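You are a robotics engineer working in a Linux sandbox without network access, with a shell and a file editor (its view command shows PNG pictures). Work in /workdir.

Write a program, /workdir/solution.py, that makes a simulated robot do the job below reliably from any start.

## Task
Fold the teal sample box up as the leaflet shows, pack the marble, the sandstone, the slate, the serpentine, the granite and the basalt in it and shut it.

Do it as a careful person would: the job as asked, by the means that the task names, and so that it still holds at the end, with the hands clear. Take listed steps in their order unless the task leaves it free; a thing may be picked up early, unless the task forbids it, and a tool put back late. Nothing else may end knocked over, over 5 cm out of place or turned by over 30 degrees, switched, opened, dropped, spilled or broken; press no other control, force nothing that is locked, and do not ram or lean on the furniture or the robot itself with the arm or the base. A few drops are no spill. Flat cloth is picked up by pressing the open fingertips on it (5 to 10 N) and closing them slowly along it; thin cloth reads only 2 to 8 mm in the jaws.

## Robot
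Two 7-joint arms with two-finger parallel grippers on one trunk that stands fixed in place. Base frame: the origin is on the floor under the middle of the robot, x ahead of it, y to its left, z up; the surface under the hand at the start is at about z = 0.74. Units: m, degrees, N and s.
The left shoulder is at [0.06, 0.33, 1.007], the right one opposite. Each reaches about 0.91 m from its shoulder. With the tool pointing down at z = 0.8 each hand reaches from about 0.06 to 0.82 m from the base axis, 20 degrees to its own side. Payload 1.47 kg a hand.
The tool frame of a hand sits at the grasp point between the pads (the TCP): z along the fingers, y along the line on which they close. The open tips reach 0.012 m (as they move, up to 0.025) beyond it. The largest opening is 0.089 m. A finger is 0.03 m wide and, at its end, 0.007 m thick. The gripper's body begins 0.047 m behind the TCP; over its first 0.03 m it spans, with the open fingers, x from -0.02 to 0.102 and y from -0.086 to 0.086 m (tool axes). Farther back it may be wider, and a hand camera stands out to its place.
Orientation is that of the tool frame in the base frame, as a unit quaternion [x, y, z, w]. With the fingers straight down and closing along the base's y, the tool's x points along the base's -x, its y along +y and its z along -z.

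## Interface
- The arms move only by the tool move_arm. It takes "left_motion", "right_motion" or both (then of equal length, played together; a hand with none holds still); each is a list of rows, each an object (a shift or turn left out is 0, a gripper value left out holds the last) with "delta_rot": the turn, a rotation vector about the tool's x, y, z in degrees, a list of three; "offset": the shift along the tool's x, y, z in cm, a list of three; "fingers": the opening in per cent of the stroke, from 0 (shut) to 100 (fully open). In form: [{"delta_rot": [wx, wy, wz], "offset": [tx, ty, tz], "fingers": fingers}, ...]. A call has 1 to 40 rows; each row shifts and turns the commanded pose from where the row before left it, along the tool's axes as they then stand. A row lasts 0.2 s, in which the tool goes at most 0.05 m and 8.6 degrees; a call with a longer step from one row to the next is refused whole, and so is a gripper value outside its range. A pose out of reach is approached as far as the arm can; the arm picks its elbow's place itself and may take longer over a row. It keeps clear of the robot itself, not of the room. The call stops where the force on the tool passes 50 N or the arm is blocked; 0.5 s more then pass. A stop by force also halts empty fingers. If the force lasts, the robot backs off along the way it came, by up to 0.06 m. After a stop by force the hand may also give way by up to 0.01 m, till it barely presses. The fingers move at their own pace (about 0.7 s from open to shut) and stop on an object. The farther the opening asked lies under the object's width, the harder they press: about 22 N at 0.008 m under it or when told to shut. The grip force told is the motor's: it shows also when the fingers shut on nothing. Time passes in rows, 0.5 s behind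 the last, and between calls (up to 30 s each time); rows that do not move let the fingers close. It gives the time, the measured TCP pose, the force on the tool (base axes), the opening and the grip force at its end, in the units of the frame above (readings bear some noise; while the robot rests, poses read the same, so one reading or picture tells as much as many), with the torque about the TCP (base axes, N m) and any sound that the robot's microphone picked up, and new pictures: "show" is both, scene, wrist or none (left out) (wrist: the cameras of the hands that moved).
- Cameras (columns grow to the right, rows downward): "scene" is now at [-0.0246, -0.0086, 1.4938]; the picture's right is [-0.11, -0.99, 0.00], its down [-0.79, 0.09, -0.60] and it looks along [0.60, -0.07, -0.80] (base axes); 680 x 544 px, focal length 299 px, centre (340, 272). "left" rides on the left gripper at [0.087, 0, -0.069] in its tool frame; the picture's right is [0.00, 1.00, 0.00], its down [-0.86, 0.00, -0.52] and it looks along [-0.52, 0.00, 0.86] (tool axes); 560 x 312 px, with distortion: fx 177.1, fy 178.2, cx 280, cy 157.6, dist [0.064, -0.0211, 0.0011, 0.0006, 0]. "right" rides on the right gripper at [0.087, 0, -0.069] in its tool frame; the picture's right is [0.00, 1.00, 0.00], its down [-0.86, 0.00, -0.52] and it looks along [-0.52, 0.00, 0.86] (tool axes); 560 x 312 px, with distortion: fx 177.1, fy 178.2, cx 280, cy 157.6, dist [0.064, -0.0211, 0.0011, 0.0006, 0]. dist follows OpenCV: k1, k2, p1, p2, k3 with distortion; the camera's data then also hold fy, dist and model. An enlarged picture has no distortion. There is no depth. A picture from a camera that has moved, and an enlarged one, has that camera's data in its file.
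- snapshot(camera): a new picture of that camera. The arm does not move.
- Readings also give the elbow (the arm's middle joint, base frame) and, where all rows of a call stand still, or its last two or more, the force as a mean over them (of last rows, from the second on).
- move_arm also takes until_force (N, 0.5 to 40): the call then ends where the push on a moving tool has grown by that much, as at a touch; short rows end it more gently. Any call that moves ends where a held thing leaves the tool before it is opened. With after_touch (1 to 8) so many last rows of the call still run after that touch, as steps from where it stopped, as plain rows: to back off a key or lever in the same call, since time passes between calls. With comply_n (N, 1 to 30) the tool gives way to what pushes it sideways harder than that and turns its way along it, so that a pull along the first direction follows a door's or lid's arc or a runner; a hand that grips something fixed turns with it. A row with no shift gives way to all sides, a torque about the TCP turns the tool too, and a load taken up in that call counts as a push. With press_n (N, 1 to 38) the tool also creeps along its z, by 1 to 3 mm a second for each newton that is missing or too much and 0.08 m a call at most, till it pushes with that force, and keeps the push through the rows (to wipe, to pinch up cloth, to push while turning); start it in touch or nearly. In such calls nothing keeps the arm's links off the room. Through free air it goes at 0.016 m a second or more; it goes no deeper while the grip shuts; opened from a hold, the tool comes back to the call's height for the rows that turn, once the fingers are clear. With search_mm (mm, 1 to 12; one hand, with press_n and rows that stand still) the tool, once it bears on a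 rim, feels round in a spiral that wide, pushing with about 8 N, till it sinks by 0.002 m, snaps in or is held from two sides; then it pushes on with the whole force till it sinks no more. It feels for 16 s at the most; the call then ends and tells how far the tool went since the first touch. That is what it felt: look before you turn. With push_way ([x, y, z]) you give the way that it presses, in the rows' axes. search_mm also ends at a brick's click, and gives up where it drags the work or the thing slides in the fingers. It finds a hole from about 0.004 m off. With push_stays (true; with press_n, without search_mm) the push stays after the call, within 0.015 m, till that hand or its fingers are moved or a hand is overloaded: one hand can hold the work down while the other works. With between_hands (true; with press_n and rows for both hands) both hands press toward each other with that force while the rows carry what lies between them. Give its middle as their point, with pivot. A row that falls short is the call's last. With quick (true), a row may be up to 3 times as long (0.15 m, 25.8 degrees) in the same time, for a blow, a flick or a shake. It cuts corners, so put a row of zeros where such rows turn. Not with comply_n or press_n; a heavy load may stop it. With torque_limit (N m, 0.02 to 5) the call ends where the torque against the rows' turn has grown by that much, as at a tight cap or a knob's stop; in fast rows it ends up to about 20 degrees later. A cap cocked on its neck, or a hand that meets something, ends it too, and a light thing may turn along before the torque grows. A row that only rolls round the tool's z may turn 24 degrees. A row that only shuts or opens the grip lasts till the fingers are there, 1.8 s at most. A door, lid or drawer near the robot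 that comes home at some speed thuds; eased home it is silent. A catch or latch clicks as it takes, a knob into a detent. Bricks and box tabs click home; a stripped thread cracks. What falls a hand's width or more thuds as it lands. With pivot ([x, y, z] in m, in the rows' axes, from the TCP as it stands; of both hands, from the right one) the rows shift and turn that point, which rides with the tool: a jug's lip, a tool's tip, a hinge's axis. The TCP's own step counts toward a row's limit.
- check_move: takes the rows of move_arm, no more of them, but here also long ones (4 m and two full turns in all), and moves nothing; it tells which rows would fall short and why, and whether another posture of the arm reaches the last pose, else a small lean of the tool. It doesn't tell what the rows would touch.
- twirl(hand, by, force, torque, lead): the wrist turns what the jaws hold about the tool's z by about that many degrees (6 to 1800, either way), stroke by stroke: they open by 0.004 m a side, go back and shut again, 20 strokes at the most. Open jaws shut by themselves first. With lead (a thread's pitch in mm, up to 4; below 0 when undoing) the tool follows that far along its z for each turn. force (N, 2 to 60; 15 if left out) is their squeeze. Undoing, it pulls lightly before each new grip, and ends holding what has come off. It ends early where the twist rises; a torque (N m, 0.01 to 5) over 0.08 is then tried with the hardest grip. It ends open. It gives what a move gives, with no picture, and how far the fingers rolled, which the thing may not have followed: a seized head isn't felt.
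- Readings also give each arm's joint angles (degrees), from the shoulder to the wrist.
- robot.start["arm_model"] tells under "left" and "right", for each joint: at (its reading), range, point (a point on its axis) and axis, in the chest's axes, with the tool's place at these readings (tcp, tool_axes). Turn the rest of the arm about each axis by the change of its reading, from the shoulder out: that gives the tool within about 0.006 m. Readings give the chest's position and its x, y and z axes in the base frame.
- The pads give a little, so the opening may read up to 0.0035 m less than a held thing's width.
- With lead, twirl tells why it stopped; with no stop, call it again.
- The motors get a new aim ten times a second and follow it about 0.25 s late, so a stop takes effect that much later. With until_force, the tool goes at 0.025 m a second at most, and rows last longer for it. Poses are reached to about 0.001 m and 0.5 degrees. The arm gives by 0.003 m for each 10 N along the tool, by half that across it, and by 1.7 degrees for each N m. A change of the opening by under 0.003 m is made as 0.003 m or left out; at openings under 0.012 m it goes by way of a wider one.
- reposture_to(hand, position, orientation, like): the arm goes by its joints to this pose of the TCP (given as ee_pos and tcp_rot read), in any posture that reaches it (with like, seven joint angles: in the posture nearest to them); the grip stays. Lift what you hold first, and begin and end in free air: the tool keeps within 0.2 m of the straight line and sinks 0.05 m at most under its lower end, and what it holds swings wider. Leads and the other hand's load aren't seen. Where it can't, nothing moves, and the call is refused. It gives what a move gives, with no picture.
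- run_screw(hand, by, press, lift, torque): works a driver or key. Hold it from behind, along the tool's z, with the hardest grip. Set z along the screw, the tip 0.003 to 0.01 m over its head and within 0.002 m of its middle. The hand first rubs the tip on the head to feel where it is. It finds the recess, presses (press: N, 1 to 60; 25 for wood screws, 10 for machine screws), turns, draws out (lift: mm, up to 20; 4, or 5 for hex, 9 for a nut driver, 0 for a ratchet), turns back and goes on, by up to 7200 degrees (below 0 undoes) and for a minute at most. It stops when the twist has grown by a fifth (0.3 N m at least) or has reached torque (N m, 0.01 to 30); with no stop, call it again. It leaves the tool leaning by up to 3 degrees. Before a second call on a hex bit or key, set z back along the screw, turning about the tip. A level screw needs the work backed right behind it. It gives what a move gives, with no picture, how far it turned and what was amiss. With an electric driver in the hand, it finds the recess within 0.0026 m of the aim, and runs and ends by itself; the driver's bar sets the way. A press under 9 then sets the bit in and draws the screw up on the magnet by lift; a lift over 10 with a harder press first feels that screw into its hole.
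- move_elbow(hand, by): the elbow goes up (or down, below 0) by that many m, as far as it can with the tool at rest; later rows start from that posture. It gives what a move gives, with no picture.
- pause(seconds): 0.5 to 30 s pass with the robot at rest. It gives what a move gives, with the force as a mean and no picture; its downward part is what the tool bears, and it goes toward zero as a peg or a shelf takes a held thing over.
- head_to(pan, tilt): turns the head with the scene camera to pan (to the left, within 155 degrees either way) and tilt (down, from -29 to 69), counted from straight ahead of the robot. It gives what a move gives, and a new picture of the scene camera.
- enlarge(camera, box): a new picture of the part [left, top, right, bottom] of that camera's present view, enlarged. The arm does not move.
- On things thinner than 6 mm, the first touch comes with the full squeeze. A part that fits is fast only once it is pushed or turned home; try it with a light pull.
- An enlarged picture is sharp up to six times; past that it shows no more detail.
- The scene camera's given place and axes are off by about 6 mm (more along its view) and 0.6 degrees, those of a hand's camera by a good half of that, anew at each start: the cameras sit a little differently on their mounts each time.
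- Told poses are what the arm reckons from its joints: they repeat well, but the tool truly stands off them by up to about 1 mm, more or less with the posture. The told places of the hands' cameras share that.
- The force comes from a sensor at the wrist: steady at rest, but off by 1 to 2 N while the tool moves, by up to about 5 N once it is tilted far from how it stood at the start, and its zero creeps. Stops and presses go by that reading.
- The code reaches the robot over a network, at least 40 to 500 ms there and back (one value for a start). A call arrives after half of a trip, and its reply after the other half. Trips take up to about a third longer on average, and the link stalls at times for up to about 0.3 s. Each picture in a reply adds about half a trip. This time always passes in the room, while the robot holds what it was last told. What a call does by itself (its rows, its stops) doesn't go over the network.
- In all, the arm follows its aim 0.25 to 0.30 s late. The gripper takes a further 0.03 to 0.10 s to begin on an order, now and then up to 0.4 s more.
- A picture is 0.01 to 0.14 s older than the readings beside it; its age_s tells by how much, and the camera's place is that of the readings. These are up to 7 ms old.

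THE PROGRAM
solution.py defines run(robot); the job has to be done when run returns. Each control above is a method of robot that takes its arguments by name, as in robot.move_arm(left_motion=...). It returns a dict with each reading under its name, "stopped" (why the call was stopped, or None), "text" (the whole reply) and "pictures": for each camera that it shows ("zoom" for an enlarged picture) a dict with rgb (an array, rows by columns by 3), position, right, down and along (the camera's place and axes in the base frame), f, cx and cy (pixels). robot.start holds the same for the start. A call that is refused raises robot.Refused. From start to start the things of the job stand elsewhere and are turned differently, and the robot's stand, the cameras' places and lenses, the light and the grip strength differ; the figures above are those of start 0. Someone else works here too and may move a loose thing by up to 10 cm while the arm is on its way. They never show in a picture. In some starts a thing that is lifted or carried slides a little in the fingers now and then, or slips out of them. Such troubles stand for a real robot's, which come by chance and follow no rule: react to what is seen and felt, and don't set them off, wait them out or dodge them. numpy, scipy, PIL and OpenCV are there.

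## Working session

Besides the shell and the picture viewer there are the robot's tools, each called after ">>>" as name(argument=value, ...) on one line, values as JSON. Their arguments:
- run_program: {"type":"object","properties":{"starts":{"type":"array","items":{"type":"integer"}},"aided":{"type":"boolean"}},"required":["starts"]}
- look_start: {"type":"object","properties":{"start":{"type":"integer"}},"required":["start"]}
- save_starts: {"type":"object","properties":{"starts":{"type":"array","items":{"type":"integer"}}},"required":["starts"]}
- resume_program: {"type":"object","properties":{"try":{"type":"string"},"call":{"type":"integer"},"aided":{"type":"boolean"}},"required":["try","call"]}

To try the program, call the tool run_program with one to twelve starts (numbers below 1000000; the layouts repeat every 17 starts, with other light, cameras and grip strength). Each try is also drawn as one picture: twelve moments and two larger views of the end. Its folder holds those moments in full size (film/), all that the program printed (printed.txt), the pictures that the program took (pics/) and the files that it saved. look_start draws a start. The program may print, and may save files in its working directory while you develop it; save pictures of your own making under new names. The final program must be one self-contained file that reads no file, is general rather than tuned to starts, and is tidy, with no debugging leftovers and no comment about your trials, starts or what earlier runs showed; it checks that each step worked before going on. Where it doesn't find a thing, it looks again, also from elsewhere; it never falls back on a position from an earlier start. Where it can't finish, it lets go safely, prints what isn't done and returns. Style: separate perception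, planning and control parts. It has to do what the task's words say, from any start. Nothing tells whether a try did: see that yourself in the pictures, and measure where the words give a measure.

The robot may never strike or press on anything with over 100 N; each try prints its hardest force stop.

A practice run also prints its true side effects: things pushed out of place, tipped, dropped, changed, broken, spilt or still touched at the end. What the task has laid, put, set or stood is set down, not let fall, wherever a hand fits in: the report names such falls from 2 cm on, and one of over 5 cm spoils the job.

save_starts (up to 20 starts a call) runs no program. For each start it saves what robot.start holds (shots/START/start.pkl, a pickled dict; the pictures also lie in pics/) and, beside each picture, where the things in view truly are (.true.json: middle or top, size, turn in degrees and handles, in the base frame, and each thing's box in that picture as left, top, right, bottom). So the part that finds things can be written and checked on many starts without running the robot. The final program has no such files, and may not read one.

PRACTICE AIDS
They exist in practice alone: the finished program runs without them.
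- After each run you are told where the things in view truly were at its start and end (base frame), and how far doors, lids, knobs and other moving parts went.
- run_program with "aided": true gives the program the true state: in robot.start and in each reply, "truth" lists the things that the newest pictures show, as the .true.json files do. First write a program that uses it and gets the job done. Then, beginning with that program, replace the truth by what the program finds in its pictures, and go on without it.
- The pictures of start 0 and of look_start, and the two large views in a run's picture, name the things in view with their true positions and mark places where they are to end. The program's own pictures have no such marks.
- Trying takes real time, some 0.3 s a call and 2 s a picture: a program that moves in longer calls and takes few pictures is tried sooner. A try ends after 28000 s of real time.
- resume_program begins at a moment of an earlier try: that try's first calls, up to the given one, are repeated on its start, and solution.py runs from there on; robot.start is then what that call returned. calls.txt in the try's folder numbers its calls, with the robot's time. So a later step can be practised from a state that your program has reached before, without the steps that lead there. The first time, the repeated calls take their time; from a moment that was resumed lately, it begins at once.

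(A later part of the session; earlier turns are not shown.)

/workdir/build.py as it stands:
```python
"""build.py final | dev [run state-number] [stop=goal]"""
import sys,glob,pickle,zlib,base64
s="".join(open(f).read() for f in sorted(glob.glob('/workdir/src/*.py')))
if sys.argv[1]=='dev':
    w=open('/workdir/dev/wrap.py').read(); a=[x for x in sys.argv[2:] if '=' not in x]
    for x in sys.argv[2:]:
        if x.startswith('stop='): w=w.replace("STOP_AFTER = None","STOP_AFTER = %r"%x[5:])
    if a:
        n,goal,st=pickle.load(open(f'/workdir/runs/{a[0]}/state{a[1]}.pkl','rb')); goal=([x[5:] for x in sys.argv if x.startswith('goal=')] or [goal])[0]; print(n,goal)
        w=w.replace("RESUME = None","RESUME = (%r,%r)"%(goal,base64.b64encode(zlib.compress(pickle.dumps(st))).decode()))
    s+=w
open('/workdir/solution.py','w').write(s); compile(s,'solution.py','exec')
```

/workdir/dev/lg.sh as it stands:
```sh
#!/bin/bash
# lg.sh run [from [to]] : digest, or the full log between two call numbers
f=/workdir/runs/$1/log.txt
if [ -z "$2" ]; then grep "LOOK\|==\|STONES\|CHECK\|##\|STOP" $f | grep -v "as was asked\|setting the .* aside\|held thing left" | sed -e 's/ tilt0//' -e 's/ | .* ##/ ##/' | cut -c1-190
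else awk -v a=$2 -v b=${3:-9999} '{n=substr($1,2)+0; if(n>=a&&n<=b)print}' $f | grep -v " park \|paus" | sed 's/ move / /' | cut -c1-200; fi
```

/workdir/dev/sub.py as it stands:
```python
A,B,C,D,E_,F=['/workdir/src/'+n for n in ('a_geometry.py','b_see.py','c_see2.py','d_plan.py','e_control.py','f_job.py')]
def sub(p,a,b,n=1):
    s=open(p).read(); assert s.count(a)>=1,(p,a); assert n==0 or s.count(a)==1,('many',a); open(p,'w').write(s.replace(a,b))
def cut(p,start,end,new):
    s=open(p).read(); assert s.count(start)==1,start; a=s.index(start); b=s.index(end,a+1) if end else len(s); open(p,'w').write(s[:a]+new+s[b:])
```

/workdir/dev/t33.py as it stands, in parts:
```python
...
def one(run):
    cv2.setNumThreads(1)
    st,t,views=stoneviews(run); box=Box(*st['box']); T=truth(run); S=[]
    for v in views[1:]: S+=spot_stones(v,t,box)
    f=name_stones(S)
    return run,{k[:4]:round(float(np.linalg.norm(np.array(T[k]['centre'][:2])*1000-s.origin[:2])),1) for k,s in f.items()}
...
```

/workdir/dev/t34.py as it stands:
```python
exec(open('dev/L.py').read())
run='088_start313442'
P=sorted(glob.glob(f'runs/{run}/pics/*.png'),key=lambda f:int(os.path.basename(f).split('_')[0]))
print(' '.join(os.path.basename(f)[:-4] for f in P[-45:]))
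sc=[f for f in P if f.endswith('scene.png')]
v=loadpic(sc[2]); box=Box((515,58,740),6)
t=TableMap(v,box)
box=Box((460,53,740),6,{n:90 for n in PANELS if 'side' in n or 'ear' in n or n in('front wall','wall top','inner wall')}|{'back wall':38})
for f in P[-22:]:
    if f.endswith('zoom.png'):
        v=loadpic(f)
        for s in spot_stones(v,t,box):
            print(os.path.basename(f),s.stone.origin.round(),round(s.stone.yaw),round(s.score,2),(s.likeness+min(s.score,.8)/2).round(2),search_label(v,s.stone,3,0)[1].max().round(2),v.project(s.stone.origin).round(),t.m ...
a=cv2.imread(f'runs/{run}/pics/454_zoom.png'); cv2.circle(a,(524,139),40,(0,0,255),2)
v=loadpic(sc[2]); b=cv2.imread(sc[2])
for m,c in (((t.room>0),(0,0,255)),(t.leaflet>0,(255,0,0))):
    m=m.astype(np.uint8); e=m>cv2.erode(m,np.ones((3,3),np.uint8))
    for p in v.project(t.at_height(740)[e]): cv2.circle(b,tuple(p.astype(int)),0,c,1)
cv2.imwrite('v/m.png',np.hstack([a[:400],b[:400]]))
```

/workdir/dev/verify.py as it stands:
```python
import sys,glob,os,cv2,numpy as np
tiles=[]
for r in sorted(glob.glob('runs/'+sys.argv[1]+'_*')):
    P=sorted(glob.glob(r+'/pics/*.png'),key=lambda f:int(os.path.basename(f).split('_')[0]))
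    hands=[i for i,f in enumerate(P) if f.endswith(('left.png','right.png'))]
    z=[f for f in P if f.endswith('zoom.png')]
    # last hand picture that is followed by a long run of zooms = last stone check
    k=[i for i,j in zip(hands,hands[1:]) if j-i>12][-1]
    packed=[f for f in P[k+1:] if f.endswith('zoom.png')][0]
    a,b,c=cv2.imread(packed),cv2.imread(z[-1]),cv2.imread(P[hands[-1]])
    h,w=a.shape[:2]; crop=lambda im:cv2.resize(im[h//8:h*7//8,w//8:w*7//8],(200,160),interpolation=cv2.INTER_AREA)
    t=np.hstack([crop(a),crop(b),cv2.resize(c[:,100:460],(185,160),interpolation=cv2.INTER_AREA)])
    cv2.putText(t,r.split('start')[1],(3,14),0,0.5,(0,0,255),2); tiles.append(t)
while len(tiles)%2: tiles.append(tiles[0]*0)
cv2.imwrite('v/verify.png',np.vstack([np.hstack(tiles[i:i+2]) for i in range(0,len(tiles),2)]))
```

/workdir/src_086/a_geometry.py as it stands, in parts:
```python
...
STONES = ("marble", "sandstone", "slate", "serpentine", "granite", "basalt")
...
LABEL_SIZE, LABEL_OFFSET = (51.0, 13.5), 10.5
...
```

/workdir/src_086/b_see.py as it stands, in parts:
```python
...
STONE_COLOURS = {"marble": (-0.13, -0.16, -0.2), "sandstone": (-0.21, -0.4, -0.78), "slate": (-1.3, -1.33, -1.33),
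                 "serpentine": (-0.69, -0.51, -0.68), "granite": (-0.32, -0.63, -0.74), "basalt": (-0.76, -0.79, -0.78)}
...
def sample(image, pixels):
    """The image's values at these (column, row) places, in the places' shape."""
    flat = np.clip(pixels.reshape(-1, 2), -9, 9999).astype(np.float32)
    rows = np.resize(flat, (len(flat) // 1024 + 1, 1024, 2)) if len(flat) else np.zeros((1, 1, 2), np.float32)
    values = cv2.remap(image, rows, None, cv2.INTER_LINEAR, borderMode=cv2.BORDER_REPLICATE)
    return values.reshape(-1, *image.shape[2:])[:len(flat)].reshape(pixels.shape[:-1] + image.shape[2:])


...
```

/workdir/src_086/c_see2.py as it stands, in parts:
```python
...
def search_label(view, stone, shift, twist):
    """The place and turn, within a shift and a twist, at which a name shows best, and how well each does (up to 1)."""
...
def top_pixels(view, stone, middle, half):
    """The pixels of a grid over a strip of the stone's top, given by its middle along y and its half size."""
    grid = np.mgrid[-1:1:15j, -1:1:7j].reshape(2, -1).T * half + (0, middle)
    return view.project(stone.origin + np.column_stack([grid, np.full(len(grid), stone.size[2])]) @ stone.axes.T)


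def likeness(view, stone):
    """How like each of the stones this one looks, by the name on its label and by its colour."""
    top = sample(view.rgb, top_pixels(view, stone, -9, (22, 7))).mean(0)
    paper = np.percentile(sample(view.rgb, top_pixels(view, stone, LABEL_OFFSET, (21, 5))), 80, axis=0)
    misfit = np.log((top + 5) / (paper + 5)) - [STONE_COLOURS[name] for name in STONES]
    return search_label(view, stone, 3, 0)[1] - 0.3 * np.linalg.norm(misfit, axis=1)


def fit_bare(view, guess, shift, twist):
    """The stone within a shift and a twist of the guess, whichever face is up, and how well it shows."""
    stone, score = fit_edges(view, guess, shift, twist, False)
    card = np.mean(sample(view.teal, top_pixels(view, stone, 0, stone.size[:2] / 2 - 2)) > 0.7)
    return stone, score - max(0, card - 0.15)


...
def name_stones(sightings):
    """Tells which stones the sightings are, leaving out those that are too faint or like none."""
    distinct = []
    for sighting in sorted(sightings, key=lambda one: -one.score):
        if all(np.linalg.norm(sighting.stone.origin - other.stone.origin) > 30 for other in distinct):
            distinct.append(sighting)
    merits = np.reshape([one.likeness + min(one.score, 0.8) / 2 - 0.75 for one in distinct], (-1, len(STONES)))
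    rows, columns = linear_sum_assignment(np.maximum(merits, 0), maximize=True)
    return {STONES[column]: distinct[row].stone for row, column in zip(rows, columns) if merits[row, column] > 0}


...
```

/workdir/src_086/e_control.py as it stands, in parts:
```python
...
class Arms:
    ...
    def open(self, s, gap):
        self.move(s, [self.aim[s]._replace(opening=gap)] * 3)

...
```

```bash
cd /workdir && cat > /tmp/e.py <<'E'
exec(open('dev/sub.py').read())
cut(C,'def likeness(','def fit_bare(','''def likeness(view, stone):
    """How like each of the stones this one looks, by its colour and by the name on a label of white paper."""
    top = np.log(sample(view.rgb, top_pixels(view, stone, -9, (22, 7))).mean(0) + 5)
    paper = np.log(np.percentile(sample(view.rgb, top_pixels(view, stone, LABEL_OFFSET, (21, 5))), 80, axis=0) + 5)
    misfit = np.linalg.norm(top - paper - [STONE_COLOURS[name] for name in STONES], axis=1)
    return search_label(view, stone, 3, 0)[1] - 0.3 * misfit - max(0, np.ptp(paper) - 0.3)


''')
sub(C,'min(one.score, 0.8) / 2 - 0.75','min(one.score, 0.8) - 1.12')
E
python3 /tmp/e.py && python3 dev/lint.py && sed -i 's|min(s.score,.8)/2|min(s.score,.8)-1.12|' dev/t34.py && python3 dev/t34.py | tail -6 && python3 dev/t33.py
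```

```text
1960 lines
454_zoom.png [1043.   67.  740.] 87 0.46 [-0.63 -0.57 -1.42 -0.56 -0.79 -1.03] 0.78 [524. 139.] 175.81398
460_zoom.png [579. 718. 740.] -77 0.51 [-0.52 -0.65 -0.92 -0.69 -0.69 -0.83] 0.26 [ 95. 109.] 200.0
465_zoom.png [577. 717. 740.] -73 0.5 [-0.59 -0.65 -0.88 -0.67 -0.66 -0.81] 0.27 [106. 330.] 196.0
470_zoom.png [1043.   67.  740.] 87 0.46 [-0.64 -0.58 -1.42 -0.57 -0.79 -1.03] 0.78 [524. 139.] 175.81398
471_zoom.png [579. 718. 740.] -77 0.52 [-0.51 -0.64 -0.92 -0.69 -0.69 -0.82] 0.26 [ 95. 109.] 200.0
475_zoom.png [576. 716. 740.] -74 0.49 [-0.58 -0.64 -0.89 -0.68 -0.65 -0.81] 0.27 [106. 330.] 196.0
phantom None {}
without granite known [-19.78  -4.29   3.  ]
363_left {'granite': array([407., 225.]), 'marble': array([475., 371.])}
391_left {'granite': array([407., 227.])}
396_right {'sandstone': array([ 599., -197.]), 'slate': array([ 418., -239.])}
430_left {'granite': array([406., 228.])}
435_right {'slate': array([ 418., -239.])}
440_left {'serpentine': array([574., 303.]), 'granite': array([403., 227.])}
473_right {}
500_left {'granite': array([405., 227.])}
```

```bash
cd /workdir && cp -r src src_089 && python3 build.py final && python3 -c "import ast;ast.parse(open('solution.py').read())" && dev/lg.sh 086_start5011 | grep "==" | awk '{$1="";print}' | sed -E 's/\([0-9]+s\)//' | tr -d '=' | tr '\n' ';' | cut -c1-900
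```

```text
  folding the right side ;  folding the left side ;  folding the left front ear ;  folding the right front ear ;  folding the front wall ;  locking the front wall ;  folding the left back ear ;  bringing the back of the box within reach ;  folding the right back ear ;  bringing the back of the box within reach ;  folding the back wall ;  bringing the back of the box within reach ;  packing the marble ;  packing the sandstone ;  packing the slate ;  packing the serpentine ;  packing the granite ;  packing the basalt ;  packing the marble ;  packing the sandstone ;  packing the slate ;  packing the serpentine ;  packing the granite ;  packing the basalt ;  folding the left wing and the right wing ;  setting the box straight ;  folding the tuck flap ;  setting the box straight ;  lowering the wings into the box ;  setting the box straight ;  shutting the lid ;  lowering the wings into the b
```

>>> run_program(starts=[313442,387739,300122,827616,191052,877037,121337])

```text
start 313442: the program ran to its end; ended at 552 s after 258 calls; force stops 0; side effects: none; picture: runs/089_start313442/film.png
truly, at the start (base frame, m): teal sample box middle [0.515, 0.058, 0.741], turned -84.0 degrees; marble middle [0.424, 0.327, 0.75], turned -15.0 degrees; teal sample box inside top [0.517, 0.058, 0.743], turned -84.0 degrees; sandstone middle [0.824, -0.178, 0.75], turned 90.0 degrees; slate middle [0.532, -0.204, 0.75], turned 9.0 degrees; serpentine middle [0.628, 0.412, 0.75], turned 5.0 degrees; granite middle [0.547, 0.361, 0.75], turned 32.0 degrees; basalt middle [0.639, -0.15, 0.75], turned -177.0 degrees; teal sample box right front ear middle [0.436, -0.088, 0.741], turned to -0.0 degrees (shut 90.0, open 0.0); teal sample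 box right side middle [0.528, -0.079, 0.741], turned to 0.0 degrees (shut 90.0, open 0.0); teal sample box front wall middle [0.423, 0.049, 0.741], turned to -0.0 degrees (shut 90.0, open 0.0); teal sample box wall top middle [0.394, 0.046, 0.741], turned to -0.0 degrees (shut 90.0, open 0.0); teal sample box right back ear middle [0.62, -0.07, 0.741], turned to 0.0 degrees (shut 90.0, open 0.0); teal sample box inner wall middle [0.366, 0.043, 0.741], turned to -0.0 degrees (shut 90.0, open 0.0); teal sample box left front ear middle [0.41, 0.185, 0.741], turned to -0.0 degrees (shut 90.0, open 0.0); teal sample box left side middle [0.502, 0.194, 0.741], turned to 0.0 degrees (shut 90.0, open 0.0)
truly, at the end (base frame, m): teal sample box middle [0.464, 0.055, 0.741], turned -84.0 degrees; marble middle [0.424, 0.327, 0.75], turned -15.0 degrees; teal sample box inside top [0.466, 0.055, 0.743], turned -84.0 degrees; sandstone middle [0.703, -0.258, 0.75], turned 92.0 degrees; slate middle [0.532, -0.204, 0.75], turned 9.0 degrees; serpentine middle [0.628, 0.412, 0.75], turned 5.0 degrees; granite middle [0.547, 0.361, 0.75], turned 32.0 degrees; basalt middle [0.639, -0.15, 0.75], turned -177.0 degrees; teal sample box left side middle [0.453, 0.166, 0.767], turned to 90.1 degrees (shut 90.0, open 0.0); teal sample box left front ear middle [0.393, 0.13, 0.767], turned to 89.6 degrees (shut 90.0, open 0.0); teal sample box left lid wing middle [0.61, 0.196, 0.811], turned to 0.3 degrees (shut 90.0, open 0.0); teal sample box left back ear middle [0.518, 0.144, 0.767], turned to 90.5 degrees (shut 90.0, open 0.0)
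truly, parts that move: teal sample box right front ear turns from 90 (shut) to 0 (open) degrees: -0 at the start, -28.3 to 160.9 on the way, 89.6 at the end; teal sample box right side turns from 90 (shut) to 0 (open) degrees: 0 at the start, 0 to 147 on the way, 90.1 at the end; teal sample box front wall turns from 90 (shut) to 0 (open) degrees: -0 at the start, -0 to 90.8 on the way, 89.4 at the end; teal sample box wall top turns from 90 (shut) to 0 (open) degrees: -0 at the start, -0 to 98.7 on the way, 87.8 at the end; teal sample box right back ear turns from 90 (shut) to 0 (open) degrees: 0 at the start, -28.2 to 161.1 on the way, 91.8 at the end; teal sample box inner wall turns from 90 (shut) to 0 (open) degrees: -0 at the start, -0 to 108.3 on the way, 91.4 at the end; teal sample box left front ear turns from 90 (shut) to 0 (open) degrees: -0 at the start, -31.5 to 158.3 on the way, 89.6 at the end; teal sample box left side turns from 90 (shut) to 0 (open) degrees: 0 at the start, 0 to 147.7 on the way, 90.1 at the end
Not done: folding the back wall (the robot refused: it found no way there; nothing moved). Not packed: marble, sandstone, slate, serpentine, granite, basalt. The box is not shut.

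start 387739: the program ran to its end; ended at 975 s after 448 calls; force stops 0; side effects: none; picture: runs/089_start387739/film.png
truly, at the start (base frame, m): teal sample box middle [0.55, -0.016, 0.741], turned -80.0 degrees; marble middle [0.542, 0.211, 0.75], turned 50.0 degrees; teal sample box inside top [0.551, -0.016, 0.743], turned -80.0 degrees; sandstone middle [0.568, -0.279, 0.75], turned 89.0 degrees; slate middle [0.466, -0.367, 0.75], turned 45.0 degrees; serpentine middle [0.596, 0.357, 0.75], turned -20.0 degrees; granite middle [0.694, 0.213, 0.75], turned 170.0 degrees; basalt middle [0.576, -0.384, 0.75], turned -92.0 degrees; teal sample box left front ear middle [0.434, 0.102, 0.741], turned to -0.0 degrees (shut 90.0, open 0.0); teal sample box left side middle [0.525, 0.119, 0.741], turned to 0.0 degrees (shut 90.0, open 0.0); teal sample box left back ear middle [0.615, 0.135, 0.741], turned to 0.0 degrees (shut 90.0, open 0.0); teal sample box right front ear middle [0.483, -0.167, 0.741], turned to -0.0 degrees (shut 90.0, open 0.0); teal sample box front wall middle [0.459, -0.032, 0.741], turned to -0.0 degrees (shut 90.0, open 0.0); teal sample box wall top middle [0.43, -0.038, 0.741], turned to -0.0 degrees (shut 90.0, open 0.0); teal sample box inner wall middle [0.402, -0.043, 0.741], turned to -0.0 degrees (shut 90.0, open 0.0); teal sample box right side middle [0.574, -0.151, 0.741], turned to 0.0 degrees (shut 90.0, open 0.0)
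truly, at the end (base frame, m): teal sample box middle [0.466, -0.031, 0.741], turned -89.0 degrees; marble middle [0.493, 0.031, 0.753], turned 91.0 degrees; teal sample box inside top [0.467, -0.031, 0.743], turned -89.0 degrees; sandstone middle [0.493, -0.091, 0.753], turned 91.0 degrees; slate middle [0.446, -0.093, 0.753], turned 91.0 degrees; serpentine middle [0.443, 0.03, 0.753], turned -89.0 degrees; granite middle [0.438, -0.032, 0.753], turned 91.0 degrees; teal sample box right side middle [0.467, -0.143, 0.767], turned to 89.4 degrees (shut 90.0, open 0.0); teal sample box right lid wing middle [0.47, -0.139, 0.774], turned to 87.8 degrees (shut 90.0, open 0.0); teal sample box right front ear middle [0.403, -0.114, 0.767], turned to 89.6 degrees (shut 90.0, open 0.0)
truly, parts that move: teal sample box left front ear turns from 90 (shut) to 0 (open) degrees: -0 at the start, -32.7 to 160.3 on the way, 89.6 at the end; teal sample box left side turns from 90 (shut) to 0 (open) degrees: 0 at the start, 0 to 148 on the way, 89.8 at the end; teal sample box left back ear turns from 90 (shut) to 0 (open) degrees: 0 at the start, -32.6 to 161.3 on the way, 89.6 at the end; teal sample box right front ear turns from 90 (shut) to 0 (open) degrees: -0 at the start, -28 to 160 on the way, 89.6 at the end; teal sample box front wall turns from 90 (shut) to 0 (open) degrees: -0 at the start, -0 to 91 on the way, 89.4 at the end; teal sample box wall top turns from 90 (shut) to 0 (open) degrees: -0 at the start, -0 to 97.7 on the way, 87.2 at the end; teal sample box inner wall turns from 90 (shut) to 0 (open) degrees: -0 at the start, -0 to 108.9 on the way, 92 at the end; teal sample box right side turns from 90 (shut) to 0 (open) degrees: 0 at the start, 0 to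 146.9 on the way, 89.4 at the end

start 300122: the program ran to its end; ended at 1057 s after 467 calls; force stops 0; side effects: none; picture: runs/089_start300122/film.png
truly, at the start (base frame, m): teal sample box middle [0.52, 0.126, 0.741], turned -64.0 degrees; marble middle [0.474, 0.357, 0.75], turned -5.0 degrees; teal sample box inside top [0.522, 0.127, 0.743], turned -64.0 degrees; sandstone middle [0.456, -0.13, 0.75], turned -152.0 degrees; slate middle [0.551, -0.194, 0.75], turned 69.0 degrees; serpentine middle [0.738, 0.396, 0.75], turned -96.0 degrees; granite middle [0.46, 0.433, 0.75], turned -173.0 degrees; basalt middle [0.65, -0.212, 0.75], turned 98.0 degrees; teal sample box right front ear middle [0.496, -0.037, 0.741], turned to -0.0 degrees (shut 90.0, open 0.0); teal sample box left back ear middle [0.544, 0.29, 0.741], turned to 0.0 degrees (shut 90.0, open 0.0); teal sample box left side middle [0.461, 0.25, 0.741], turned to 0.0 degrees (shut 90.0, open 0.0); teal sample box left lid wing middle [0.63, 0.319, 0.741], turned to 0.0 degrees (shut 90.0, open 0.0); teal sample box right side middle [0.58, 0.003, 0.741], turned to 0.0 degrees (shut 90.0, open 0.0); teal sample box wall top middle [0.411, 0.074, 0.741], turned to -0.0 degrees (shut 90.0, open 0.0); teal sample box inner wall middle [0.386, 0.062, 0.741], turned to -0.0 degrees (shut 90.0, open 0.0); teal sample box front wall middle [0.437, 0.087, 0.741], turned to -0.0 degrees (shut 90.0, open 0.0)
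truly, at the end (base frame, m): teal sample box middle [0.473, -0.031, 0.741], turned -89.0 degrees; marble middle [0.501, 0.03, 0.753], turned -89.0 degrees; teal sample box inside top [0.474, -0.03, 0.743], turned -89.0 degrees; sandstone middle [0.503, -0.09, 0.753], turned -89.0 degrees; slate middle [0.454, -0.092, 0.753], turned 91.0 degrees; serpentine middle [0.451, 0.029, 0.753], turned -90.0 degrees; granite middle [0.445, -0.031, 0.753], turned 91.0 degrees; teal sample box right lid wing middle [0.476, -0.138, 0.774], turned to 87.8 degrees (shut 90.0, open 0.0); teal sample box right side middle [0.475, -0.142, 0.767], turned to 89.4 degrees (shut 90.0, open 0.0); teal sample box right front ear middle [0.411, -0.114, 0.767], turned to 89.6 degrees (shut 90.0, open 0.0)
truly, parts that move: teal sample box right front ear turns from 90 (shut) to 0 (open) degrees: -0 at the start, -27.9 to 161 on the way, 89.6 at the end; teal sample box left back ear turns from 90 (shut) to 0 (open) degrees: 0 at the start, -39.3 to 161.4 on the way, 91 at the end; teal sample box left side turns from 90 (shut) to 0 (open) degrees: 0 at the start, 0 to 149.5 on the way, 89.9 at the end; teal sample box left lid wing turns from 90 (shut) to 0 (open) degrees: 0 at the start, -0.4 to 98.9 on the way, 88 at the end; teal sample box right side turns from 90 (shut) to 0 (open) degrees: 0 at the start, 0 to 146.6 on the way, 89.4 at the end; teal sample box wall top turns from 90 (shut) to 0 (open) degrees: -0 at the start, -0 to 98.3 on the way, 87.3 at the end; teal sample box inner wall turns from 90 (shut) to 0 (open) degrees: -0 at the start, -0 to 109.1 on the way, 91.9 at the end; teal sample box front wall turns from 90 (shut) to 0 (open) degrees: -0 at the start, -0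 to 90.9 on the way, 89.4 at the end

start 827616: the program ran to its end; ended at 942 s after 449 calls; force stops 0; side effects: none; picture: runs/089_start827616/film.png
truly, at the start (base frame, m): teal sample box middle [0.577, -0.031, 0.741], turned -85.0 degrees; marble middle [0.621, 0.371, 0.75], turned 104.0 degrees; teal sample box inside top [0.579, -0.031, 0.743], turned -85.0 degrees; sandstone middle [0.682, -0.272, 0.75], turned -116.0 degrees; slate middle [0.516, -0.277, 0.75], turned 147.0 degrees; serpentine middle [0.71, 0.227, 0.75], turned 115.0 degrees; granite middle [0.561, 0.187, 0.75], turned 156.0 degrees; basalt middle [0.548, -0.365, 0.75], turned -101.0 degrees; teal sample box left front ear middle [0.473, 0.098, 0.741], turned to -0.0 degrees (shut 90.0, open 0.0); teal sample box right front ear middle [0.497, -0.175, 0.741], turned to -0.0 degrees (shut 90.0, open 0.0); teal sample box left side middle [0.565, 0.106, 0.741], turned to 0.0 degrees (shut 90.0, open 0.0); teal sample box wall top middle [0.456, -0.041, 0.741], turned to -0.0 degrees (shut 90.0, open 0.0); teal sample box front wall middle [0.485, -0.039, 0.741], turned to -0.0 degrees (shut 90.0, open 0.0); teal sample box inner wall middle [0.428, -0.044, 0.741], turned to -0.0 degrees (shut 90.0, open 0.0); teal sample box right side middle [0.589, -0.167, 0.741], turned to 0.0 degrees (shut 90.0, open 0.0); teal sample box left back ear middle [0.656, 0.114, 0.741], turned to 0.0 degrees (shut 90.0, open 0.0)
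truly, at the end (base frame, m): teal sample box middle [0.506, -0.059, 0.741], turned -90.0 degrees; marble middle [0.533, 0.002, 0.753], turned 90.0 degrees; teal sample box inside top [0.507, -0.059, 0.743], turned -90.0 degrees; sandstone middle [0.532, -0.12, 0.753], turned -90.0 degrees; slate middle [0.486, -0.12, 0.753], turned 90.0 degrees; serpentine middle [0.485, 0.001, 0.753], turned 90.0 degrees; granite middle [0.478, -0.059, 0.753], turned 90.0 degrees; teal sample box right side middle [0.505, -0.171, 0.767], turned to 89.3 degrees (shut 90.0, open 0.0); teal sample box right lid wing middle [0.508, -0.167, 0.773], turned to 87.8 degrees (shut 90.0, open 0.0); teal sample box right front ear middle [0.442, -0.141, 0.767], turned to 89.6 degrees (shut 90.0, open 0.0)
truly, parts that move: teal sample box left front ear turns from 90 (shut) to 0 (open) degrees: -0 at the start, -34.3 to 163 on the way, 89.6 at the end; teal sample box right front ear turns from 90 (shut) to 0 (open) degrees: -0 at the start, -27.2 to 161.1 on the way, 89.6 at the end; teal sample box left side turns from 90 (shut) to 0 (open) degrees: 0 at the start, 0 to 148.3 on the way, 90 at the end; teal sample box wall top turns from 90 (shut) to 0 (open) degrees: -0 at the start, -0 to 96.3 on the way, 88.6 at the end; teal sample box front wall turns from 90 (shut) to 0 (open) degrees: -0 at the start, -0 to 91.1 on the way, 89.4 at the end; teal sample box inner wall turns from 90 (shut) to 0 (open) degrees: -0 at the start, -0 to 108.7 on the way, 90.6 at the end; teal sample box right side turns from 90 (shut) to 0 (open) degrees: 0 at the start, 0 to 146 on the way, 89.3 at the end; teal sample box left back ear turns from 90 (shut) to 0 (open) degrees: 0 at the start, -34.3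 to 162.5 on the way, 89.6 at the end

start 191052: the program ran to its end; ended at 963 s after 468 calls; force stops 0; side effects: none; picture: runs/089_start191052/film.png
truly, at the start (base frame, m): teal sample box middle [0.499, 0.056, 0.741], turned -112.0 degrees; marble middle [0.685, 0.369, 0.75], turned 49.0 degrees; teal sample box inside top [0.5, 0.055, 0.743], turned -112.0 degrees; sandstone middle [0.627, -0.195, 0.75], turned 146.0 degrees; slate middle [0.535, -0.19, 0.75], turned 77.0 degrees; serpentine middle [0.713, 0.273, 0.75], turned 23.0 degrees; granite middle [0.58, 0.314, 0.75], turned 89.0 degrees; basalt middle [0.378, -0.168, 0.75], turned 85.0 degrees; teal sample box left front ear middle [0.463, 0.217, 0.741], turned to -0.0 degrees (shut 90.0, open 0.0); teal sample box left side middle [0.549, 0.183, 0.741], turned to 0.0 degrees (shut 90.0, open 0.0); teal sample box right front ear middle [0.362, -0.038, 0.741], turned to -0.0 degrees (shut 90.0, open 0.0); teal sample box right side middle [0.448, -0.072, 0.741], turned to 0.0 degrees (shut 90.0, open 0.0); teal sample box inner wall middle [0.36, 0.111, 0.741], turned to -0.0 degrees (shut 90.0, open 0.0); teal sample box wall top middle [0.386, 0.1, 0.741], turned to -0.0 degrees (shut 90.0, open 0.0); teal sample box front wall middle [0.413, 0.09, 0.741], turned to -0.0 degrees (shut 90.0, open 0.0); teal sample box right back ear middle [0.533, -0.105, 0.741], turned to 0.0 degrees (shut 90.0, open 0.0)
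truly, at the end (base frame, m): teal sample box middle [0.463, -0.029, 0.741], turned -90.0 degrees; marble middle [0.491, 0.032, 0.753], turned 90.0 degrees; teal sample box inside top [0.465, -0.029, 0.743], turned -90.0 degrees; sandstone middle [0.492, -0.089, 0.753], turned -90.0 degrees; slate middle [0.442, -0.089, 0.753], turned 90.0 degrees; serpentine middle [0.441, 0.033, 0.753], turned -90.0 degrees; granite middle [0.435, -0.028, 0.753], turned 90.0 degrees; basalt middle [0.492, -0.028, 0.753], turned 90.0 degrees; teal sample box right side middle [0.463, -0.14, 0.767], turned to 89.2 degrees (shut 90.0, open 0.0); teal sample box right lid wing middle [0.465, -0.136, 0.774], turned to 87.8 degrees (shut 90.0, open 0.0)
truly, parts that move: teal sample box left front ear turns from 90 (shut) to 0 (open) degrees: -0 at the start, -29.6 to 160.3 on the way, 89.6 at the end; teal sample box left side turns from 90 (shut) to 0 (open) degrees: 0 at the start, 0 to 147.3 on the way, 89.8 at the end; teal sample box right front ear turns from 90 (shut) to 0 (open) degrees: -0 at the start, -36.6 to 162 on the way, 89.6 at the end; teal sample box right side turns from 90 (shut) to 0 (open) degrees: 0 at the start, 0 to 148.9 on the way, 89.2 at the end; teal sample box inner wall turns from 90 (shut) to 0 (open) degrees: -0 at the start, -0 to 109.1 on the way, 92.1 at the end; teal sample box wall top turns from 90 (shut) to 0 (open) degrees: -0 at the start, -0 to 97.7 on the way, 87 at the end; teal sample box front wall turns from 90 (shut) to 0 (open) degrees: -0 at the start, -0 to 90.9 on the way, 89.4 at the end; teal sample box right back ear turns from 90 (shut) to 0 (open) degrees: 0 at the start, -36.6 to 162.3 on the way, 90.9 at the end

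start 877037: the program ran to its end; ended at 1041 s after 452 calls; force stops 0; side effects: none; picture: runs/089_start877037/film.png
truly, at the start (base frame, m): teal sample box middle [0.479, -0.009, 0.741], turned -67.0 degrees; marble middle [0.395, 0.29, 0.75], turned 121.0 degrees; teal sample box inside top [0.48, -0.008, 0.743], turned -67.0 degrees; sandstone middle [0.756, -0.144, 0.75], turned 30.0 degrees; slate middle [0.439, -0.364, 0.75], turned -16.0 degrees; serpentine middle [0.472, 0.42, 0.75], turned -9.0 degrees; granite middle [0.593, 0.247, 0.75], turned 106.0 degrees; basalt middle [0.572, -0.196, 0.75], turned -111.0 degrees; teal sample box left back ear middle [0.511, 0.153, 0.741], turned to 0.0 degrees (shut 90.0, open 0.0); teal sample box left side middle [0.426, 0.118, 0.741], turned to 0.0 degrees (shut 90.0, open 0.0); teal sample box left lid wing middle [0.598, 0.177, 0.741], turned to 0.0 degrees (shut 90.0, open 0.0); teal sample box left front ear middle [0.34, 0.082, 0.741], turned to -0.0 degrees (shut 90.0, open 0.0); teal sample box right front ear middle [0.446, -0.171, 0.741], turned to -0.0 degrees (shut 90.0, open 0.0); teal sample box back wall middle [0.564, 0.026, 0.741], turned to -0.0 degrees (shut 90.0, open 0.0); teal sample box lid middle [0.644, 0.06, 0.741], turned to -0.0 degrees (shut 90.0, open 0.0); teal sample box right side middle [0.531, -0.136, 0.741], turned to 0.0 degrees (shut 90.0, open 0.0)
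truly, at the end (base frame, m): teal sample box middle [0.471, -0.03, 0.741], turned -90.0 degrees; marble middle [0.498, 0.031, 0.753], turned 90.0 degrees; teal sample box inside top [0.473, -0.03, 0.743], turned -90.0 degrees; sandstone middle [0.496, -0.091, 0.753], turned -89.0 degrees; slate middle [0.449, -0.091, 0.753], turned -90.0 degrees; serpentine middle [0.449, 0.032, 0.753], turned -90.0 degrees; granite middle [0.445, -0.03, 0.753], turned -91.0 degrees; teal sample box right side middle [0.471, -0.141, 0.767], turned to 89.7 degrees (shut 90.0, open 0.0); teal sample box right lid wing middle [0.473, -0.137, 0.774], turned to 87.9 degrees (shut 90.0, open 0.0)
truly, parts that move: teal sample box left back ear turns from 90 (shut) to 0 (open) degrees: 0 at the start, -34.7 to 161 on the way, 91 at the end; teal sample box left side turns from 90 (shut) to 0 (open) degrees: 0 at the start, 0 to 148.4 on the way, 89.9 at the end; teal sample box left lid wing turns from 90 (shut) to 0 (open) degrees: 0 at the start, -0.2 to 99.7 on the way, 87.9 at the end; teal sample box left front ear turns from 90 (shut) to 0 (open) degrees: -0 at the start, -34.8 to 160.3 on the way, 89.6 at the end; teal sample box right front ear turns from 90 (shut) to 0 (open) degrees: -0 at the start, -27.9 to 161.4 on the way, 89.6 at the end; teal sample box back wall turns from 90 (shut) to 0 (open) degrees: -0 at the start, -1.2 to 89.9 on the way, 89.3 at the end; teal sample box lid turns from 90 (shut) to 0 (open) degrees: -0 at the start, -0.2 to 90.5 on the way, 90.5 at the end; teal sample box right side turns from 90 (shut) to 0 (open) degrees: 0 at the start, 0 to 146.8 on the way, 89.7 at the end

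start 121337: the program ran to its end; ended at 1005 s after 481 calls; force stops 0; side effects: none; picture: runs/089_start121337/film.png
truly, at the start (base frame, m): teal sample box middle [0.586, 0.04, 0.741], turned -65.0 degrees; marble middle [0.476, 0.338, 0.75], turned -155.0 degrees; teal sample box inside top [0.587, 0.041, 0.743], turned -65.0 degrees; sandstone middle [0.637, -0.342, 0.75], turned 80.0 degrees; slate middle [0.683, -0.197, 0.75], turned -176.0 degrees; serpentine middle [0.685, 0.346, 0.75], turned 11.0 degrees; granite middle [0.586, 0.294, 0.75], turned -45.0 degrees; basalt middle [0.754, -0.313, 0.75], turned -34.0 degrees; teal sample box left side middle [0.527, 0.164, 0.741], turned to 0.0 degrees (shut 90.0, open 0.0); teal sample box left front ear middle [0.444, 0.125, 0.741], turned to -0.0 degrees (shut 90.0, open 0.0); teal sample box left back ear middle [0.61, 0.203, 0.741], turned to 0.0 degrees (shut 90.0, open 0.0); teal sample box inner wall middle [0.451, -0.024, 0.741], turned to -0.0 degrees (shut 90.0, open 0.0); teal sample box right front ear middle [0.561, -0.123, 0.741], turned to -0.0 degrees (shut 90.0, open 0.0); teal sample box wall top middle [0.476, -0.011, 0.741], turned to -0.0 degrees (shut 90.0, open 0.0); teal sample box front wall middle [0.503, 0.001, 0.741], turned to -0.0 degrees (shut 90.0, open 0.0); teal sample box left lid wing middle [0.697, 0.232, 0.741], turned to 0.0 degrees (shut 90.0, open 0.0)
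truly, at the end (base frame, m): teal sample box middle [0.502, -0.06, 0.741], turned -91.0 degrees; marble middle [0.529, 0.0, 0.753], turned -91.0 degrees; teal sample box inside top [0.503, -0.06, 0.743], turned -91.0 degrees; sandstone middle [0.527, -0.122, 0.753], turned 89.0 degrees; slate middle [0.478, -0.122, 0.753], turned -91.0 degrees; serpentine middle [0.483, 0.0, 0.753], turned -91.0 degrees; granite middle [0.473, -0.061, 0.753], turned -91.0 degrees; teal sample box right lid wing middle [0.502, -0.168, 0.774], turned to 87.8 degrees (shut 90.0, open 0.0); teal sample box right side middle [0.5, -0.172, 0.767], turned to 89.3 degrees (shut 90.0, open 0.0); teal sample box right front ear middle [0.437, -0.142, 0.767], turned to 89.6 degrees (shut 90.0, open 0.0); teal sample box right back ear middle [0.564, -0.144, 0.767], turned to 89.6 degrees (shut 90.0, open 0.0)
truly, parts that move: teal sample box left side turns from 90 (shut) to 0 (open) degrees: 0 at the start, 0 to 148.7 on the way, 90.2 at the end; teal sample box left front ear turns from 90 (shut) to 0 (open) degrees: -0 at the start, -36 to 161.2 on the way, 89.6 at the end; teal sample box left back ear turns from 90 (shut) to 0 (open) degrees: 0 at the start, -36 to 161.5 on the way, 89.6 at the end; teal sample box inner wall turns from 90 (shut) to 0 (open) degrees: -0 at the start, -0 to 108.6 on the way, 92.4 at the end; teal sample box right front ear turns from 90 (shut) to 0 (open) degrees: -0 at the start, -27.9 to 162.4 on the way, 89.6 at the end; teal sample box wall top turns from 90 (shut) to 0 (open) degrees: -0 at the start, -0 to 96.5 on the way, 86.8 at the end; teal sample box front wall turns from 90 (shut) to 0 (open) degrees: -0 at the start, -0 to 91.1 on the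 way, 89.4 at the end; teal sample box left lid wing turns from 90 (shut) to 0 (open) degrees: 0 at the start, 0 to 100 on the way, 88 at the end
```

```bash
cd /workdir && tail -25 runs/089_start313442/calls.txt | cut -c1-400 && cat runs/089_start313442/printed.txt && ls runs/089_start313442
```

```text
233 497.8 s move_arm
234 499.2 s move_arm
235 500.4 s move_arm
236 501.5 s move_arm
237 501.6 s snapshot
238 502.5 s move_arm
239 505.1 s move_arm
240 506.0 s reposture_to
241 506.1 s enlarge
242 506.3 s enlarge
243 507.7 s enlarge
244 511.4 s move_arm
245 511.4 s enlarge
246 513.9 s move_arm
247 516.0 s move_arm
248 524.1 s move_arm
249 528.7 s pause
250 533.1 s move_arm
251 534.5 s move_arm
252 535.9 s move_arm
253 538.1 s move_arm
254 541.4 s move_arm
255 542.8 s move_arm
256 545.0 s move_arm
257 552.0 s reposture_to
Not done: folding the back wall (the robot refused: it found no way there; nothing moved). Not packed: marble, sandstone, slate, serpentine, granite, basalt. The box is not shut.
calls.txt
film
film.png
pics
printed.txt
solution.py
```

```bash
cd /workdir && cat src/e_control.py
```

```text
# ======================================================================================================================
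# Control
# ======================================================================================================================


class Arms:
    """Moves the hands through poses, and remembers the way that they came so that they can back out along it."""

    POSTURE = [5, -25, -10, 130, -5, 70, -15]

    def __init__(self, robot):
        self.robot = robot
        self.reading = robot.start
        self.aim = {s: self.pose(s)._replace(opening=None) for s in HAND}
        self.parked = set()
        self.trail = []
        self.clicks = 0

    def pose(self, s):
        return Pose(np.array(self.reading[HAND[s] + "_ee_pos"]) * 1000,
                    Rotation.from_quat(self.reading[HAND[s] + "_tcp_rot"]).as_matrix(), self.gap(s))

    def gap(self, s):
        return self.reading[HAND[s] + "_finger_gap"] * 1000

    def force(self, s):
        return np.array(self.reading[HAND[s] + "_contact_force"])

    def tip(self, s, frame, x=0):
        pose = self.pose(s)
        return frame.local(pose.place + pose.axes @ (x, 0, tip_depth(pose.opening)))

    def resync(self, s):
        self.aim[s] = self.pose(s)._replace(opening=self.aim[s].opening)

    def call(self, control, **arguments):
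        try:
            self.reading = getattr(self.robot, control)(**arguments)
        except self.robot.Refused as refusal:
            raise Trouble(f"the robot refused: {refusal}") from None
        self.clicks += sum(line.count("click") for line in self.reading["text"].splitlines() if "heard" in line)

    def wait(self, seconds):
        self.call("pause", seconds=seconds)

    def legs(self, paths, step, twist):
        """Cuts the hands' paths into common legs of at most one row each."""
        legs, now = [], {s: self.aim[s] for s in paths}
        for goals in (dict(zip(paths, poses)) for poses in zip(*paths.values())):
            count = max(1, *(int(np.ceil(max(np.linalg.norm(goal.place - now[s].place) / step,
                                             angle_between(now[s].axes, goal.axes) / twist) - 1e-6))
                             for s, goal in goals.items()))
            legs += [{s: between(now[s], goal, k / count) for s, goal in goals.items()} for k in range(1, count + 1)]
            now = goals
        return legs

    def rows(self, s, poses):
        rows = []
        for last, pose in zip([self.aim[s]] + poses, poses):
            rows.append({"offset": ((pose.place - last.place) @ last.axes / 10).tolist(),
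                         "delta_rot": Rotation.from_matrix(last.axes.T @ pose.axes).as_rotvec(degrees=True).tolist()})
            if pose.opening != last.opening:
                rows[-1]["fingers"] = float(np.clip(pose.opening / FULL_GAP * 100, 0, 100))
        return rows

    def play(self, legs, **options):
        """Plays legs in one call. Tells how many of them ran, why it stopped, and by how many mm a pose fell short."""
        before = {s: self.aim[s]._replace(opening=self.rest_opening(s)) for s in legs[0]}
        motions = {HAND[s] + "_motion": self.rows(s, [leg[s] for leg in legs]) for s in before}
        self.call("move_arm", **motions, **options)
        stopped = self.reading["stopped"] or ""
        missed = re.findall(r"row (\d+):[^)]*short by ([\d.]+) m", self.reading["text"])
        ended_at = re.findall(r"row (\d+)", stopped)[:1] + [row for row, _ in missed]
        done = min([len(legs), *map(int, ended_at)])
        self.trail += ([before] + legs)[:done]
        self.aim.update(legs[done - 1])
        if stopped or missed or "press_n" in options:
            for s in before:
                self.resync(s)
        return done, stopped, max((1000 * float(lack) + 0.1 for _, lack in missed), default=0)

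    def move_together(self, paths, step=45, twist=8, holding=False, slack=8, **options):
        """Plays the hands' paths, of equal length, together. Tells whether a touch that was asked for ended them."""
        self.parked -= set(paths)
        legs, hitches = self.legs(paths, step, twist), 0
        while legs:
            done, stopped, short = self.play(legs[:40], **options)
            if "as was asked" in stopped:
                return True
            lost = "held thing left" in stopped
            if lost and holding:
                self.trail = []
            if stopped and (holding or not lost):
                for s in paths:
                    self.aim[s] = self.aim[s]._replace(opening=None)
                raise Trouble(stopped)
            hitches += bool(stopped or short)
            if short > slack or hitches > 12:
                raise Trouble("a pose lies out of reach")
            rest = legs[done - bool(stopped):]
            legs = self.legs({s: [leg[s] for leg in rest] for s in paths}, step, twist)
        return False

    def move(self, s, path, step=45, twist=8, **options):
        return self.move_together({s: path}, step, twist, **options)

    def press(self, s, newtons, way, path, **options):
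        """Follows the path while pushing that way (base axes)."""
        self.move(s, path, press_n=newtons, push_way=(way @ self.pose(s).axes).tolist(), **options)

    def bear(self, s, newtons, way, rows=8):
        """Pushes that way on the spot, and keeps the push till the hand moves again."""
        self.press(s, newtons, way, [self.aim[s]] * rows, push_stays=True)

    def open(self, s, gap):
        self.move(s, [self.aim[s]._replace(opening=gap)] * 3)

    def rise(self, s, level):
        """Straight up till the fingertips are at that level; ends any push."""
        self.resync(s)
        self.move(s, [lifted(self.aim[s], level)])
        self.resync(s)

    def approach(self, poses, level):
        """Brings the hands over these poses, not lower than the level, and down to them."""
        self.move_together({s: [lifted(pose, level), pose] for s, pose in poses.items()})

    def descend(self, paths):
        """Goes slowly where nothing should be in the way, and no farther if something is."""
        if self.move_together(paths, 5, until_force=10):
            raise Trouble("the fingers came down on something")

    def pinch(self, paths, widest):
        """Plays paths that end with the fingers shut on card."""
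        self.move_together(paths, 4)
        if any(self.gap(s) > 5 for s in paths):
            self.wait(1.5)
        if not all(1.2 < self.gap(s) < widest for s in paths):
            raise Trouble("the card is not in the fingers")

    def back_out(self):
        """Goes back the way that the hands came, which also undoes their grips."""
        trail, self.trail = self.trail[::-1], []
        for _, legs in itertools.groupby(trail, key=sorted):
            legs = list(legs)
            with suppress(Trouble):
                self.move_together({s: [leg[s] for leg in legs] for s in legs[0]}, slack=np.inf)

    def park(self, level):
        """Lifts the hands to the level and takes them out of the scene camera's view of the work."""
        for s in set(HAND) - self.parked:
            with suppress(Trouble):
                self.move(s, [lifted(self.aim[s], level)._replace(opening=self.rest_opening(s))], slack=np.inf)
        for s in set(HAND) - self.parked:
            with suppress(Trouble):
                self.move(s, [lifted(park_pose(s), level)], slack=np.inf)
            self.reposture(s)
        self.trail = []

    def rest_opening(self, s):
        return self.gap(s) if self.aim[s].opening is None else self.aim[s].opening

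    def reposture(self, s):
        pose = park_pose(s)
        self.call("reposture_to", hand=HAND[s], position=(pose.place / 1000).tolist(),
                  orientation=Rotation.from_matrix(pose.axes).as_quat().tolist(), like=self.POSTURE)
        self.aim[s] = pose._replace(opening=self.aim[s].opening)
        self.parked.add(s)
```

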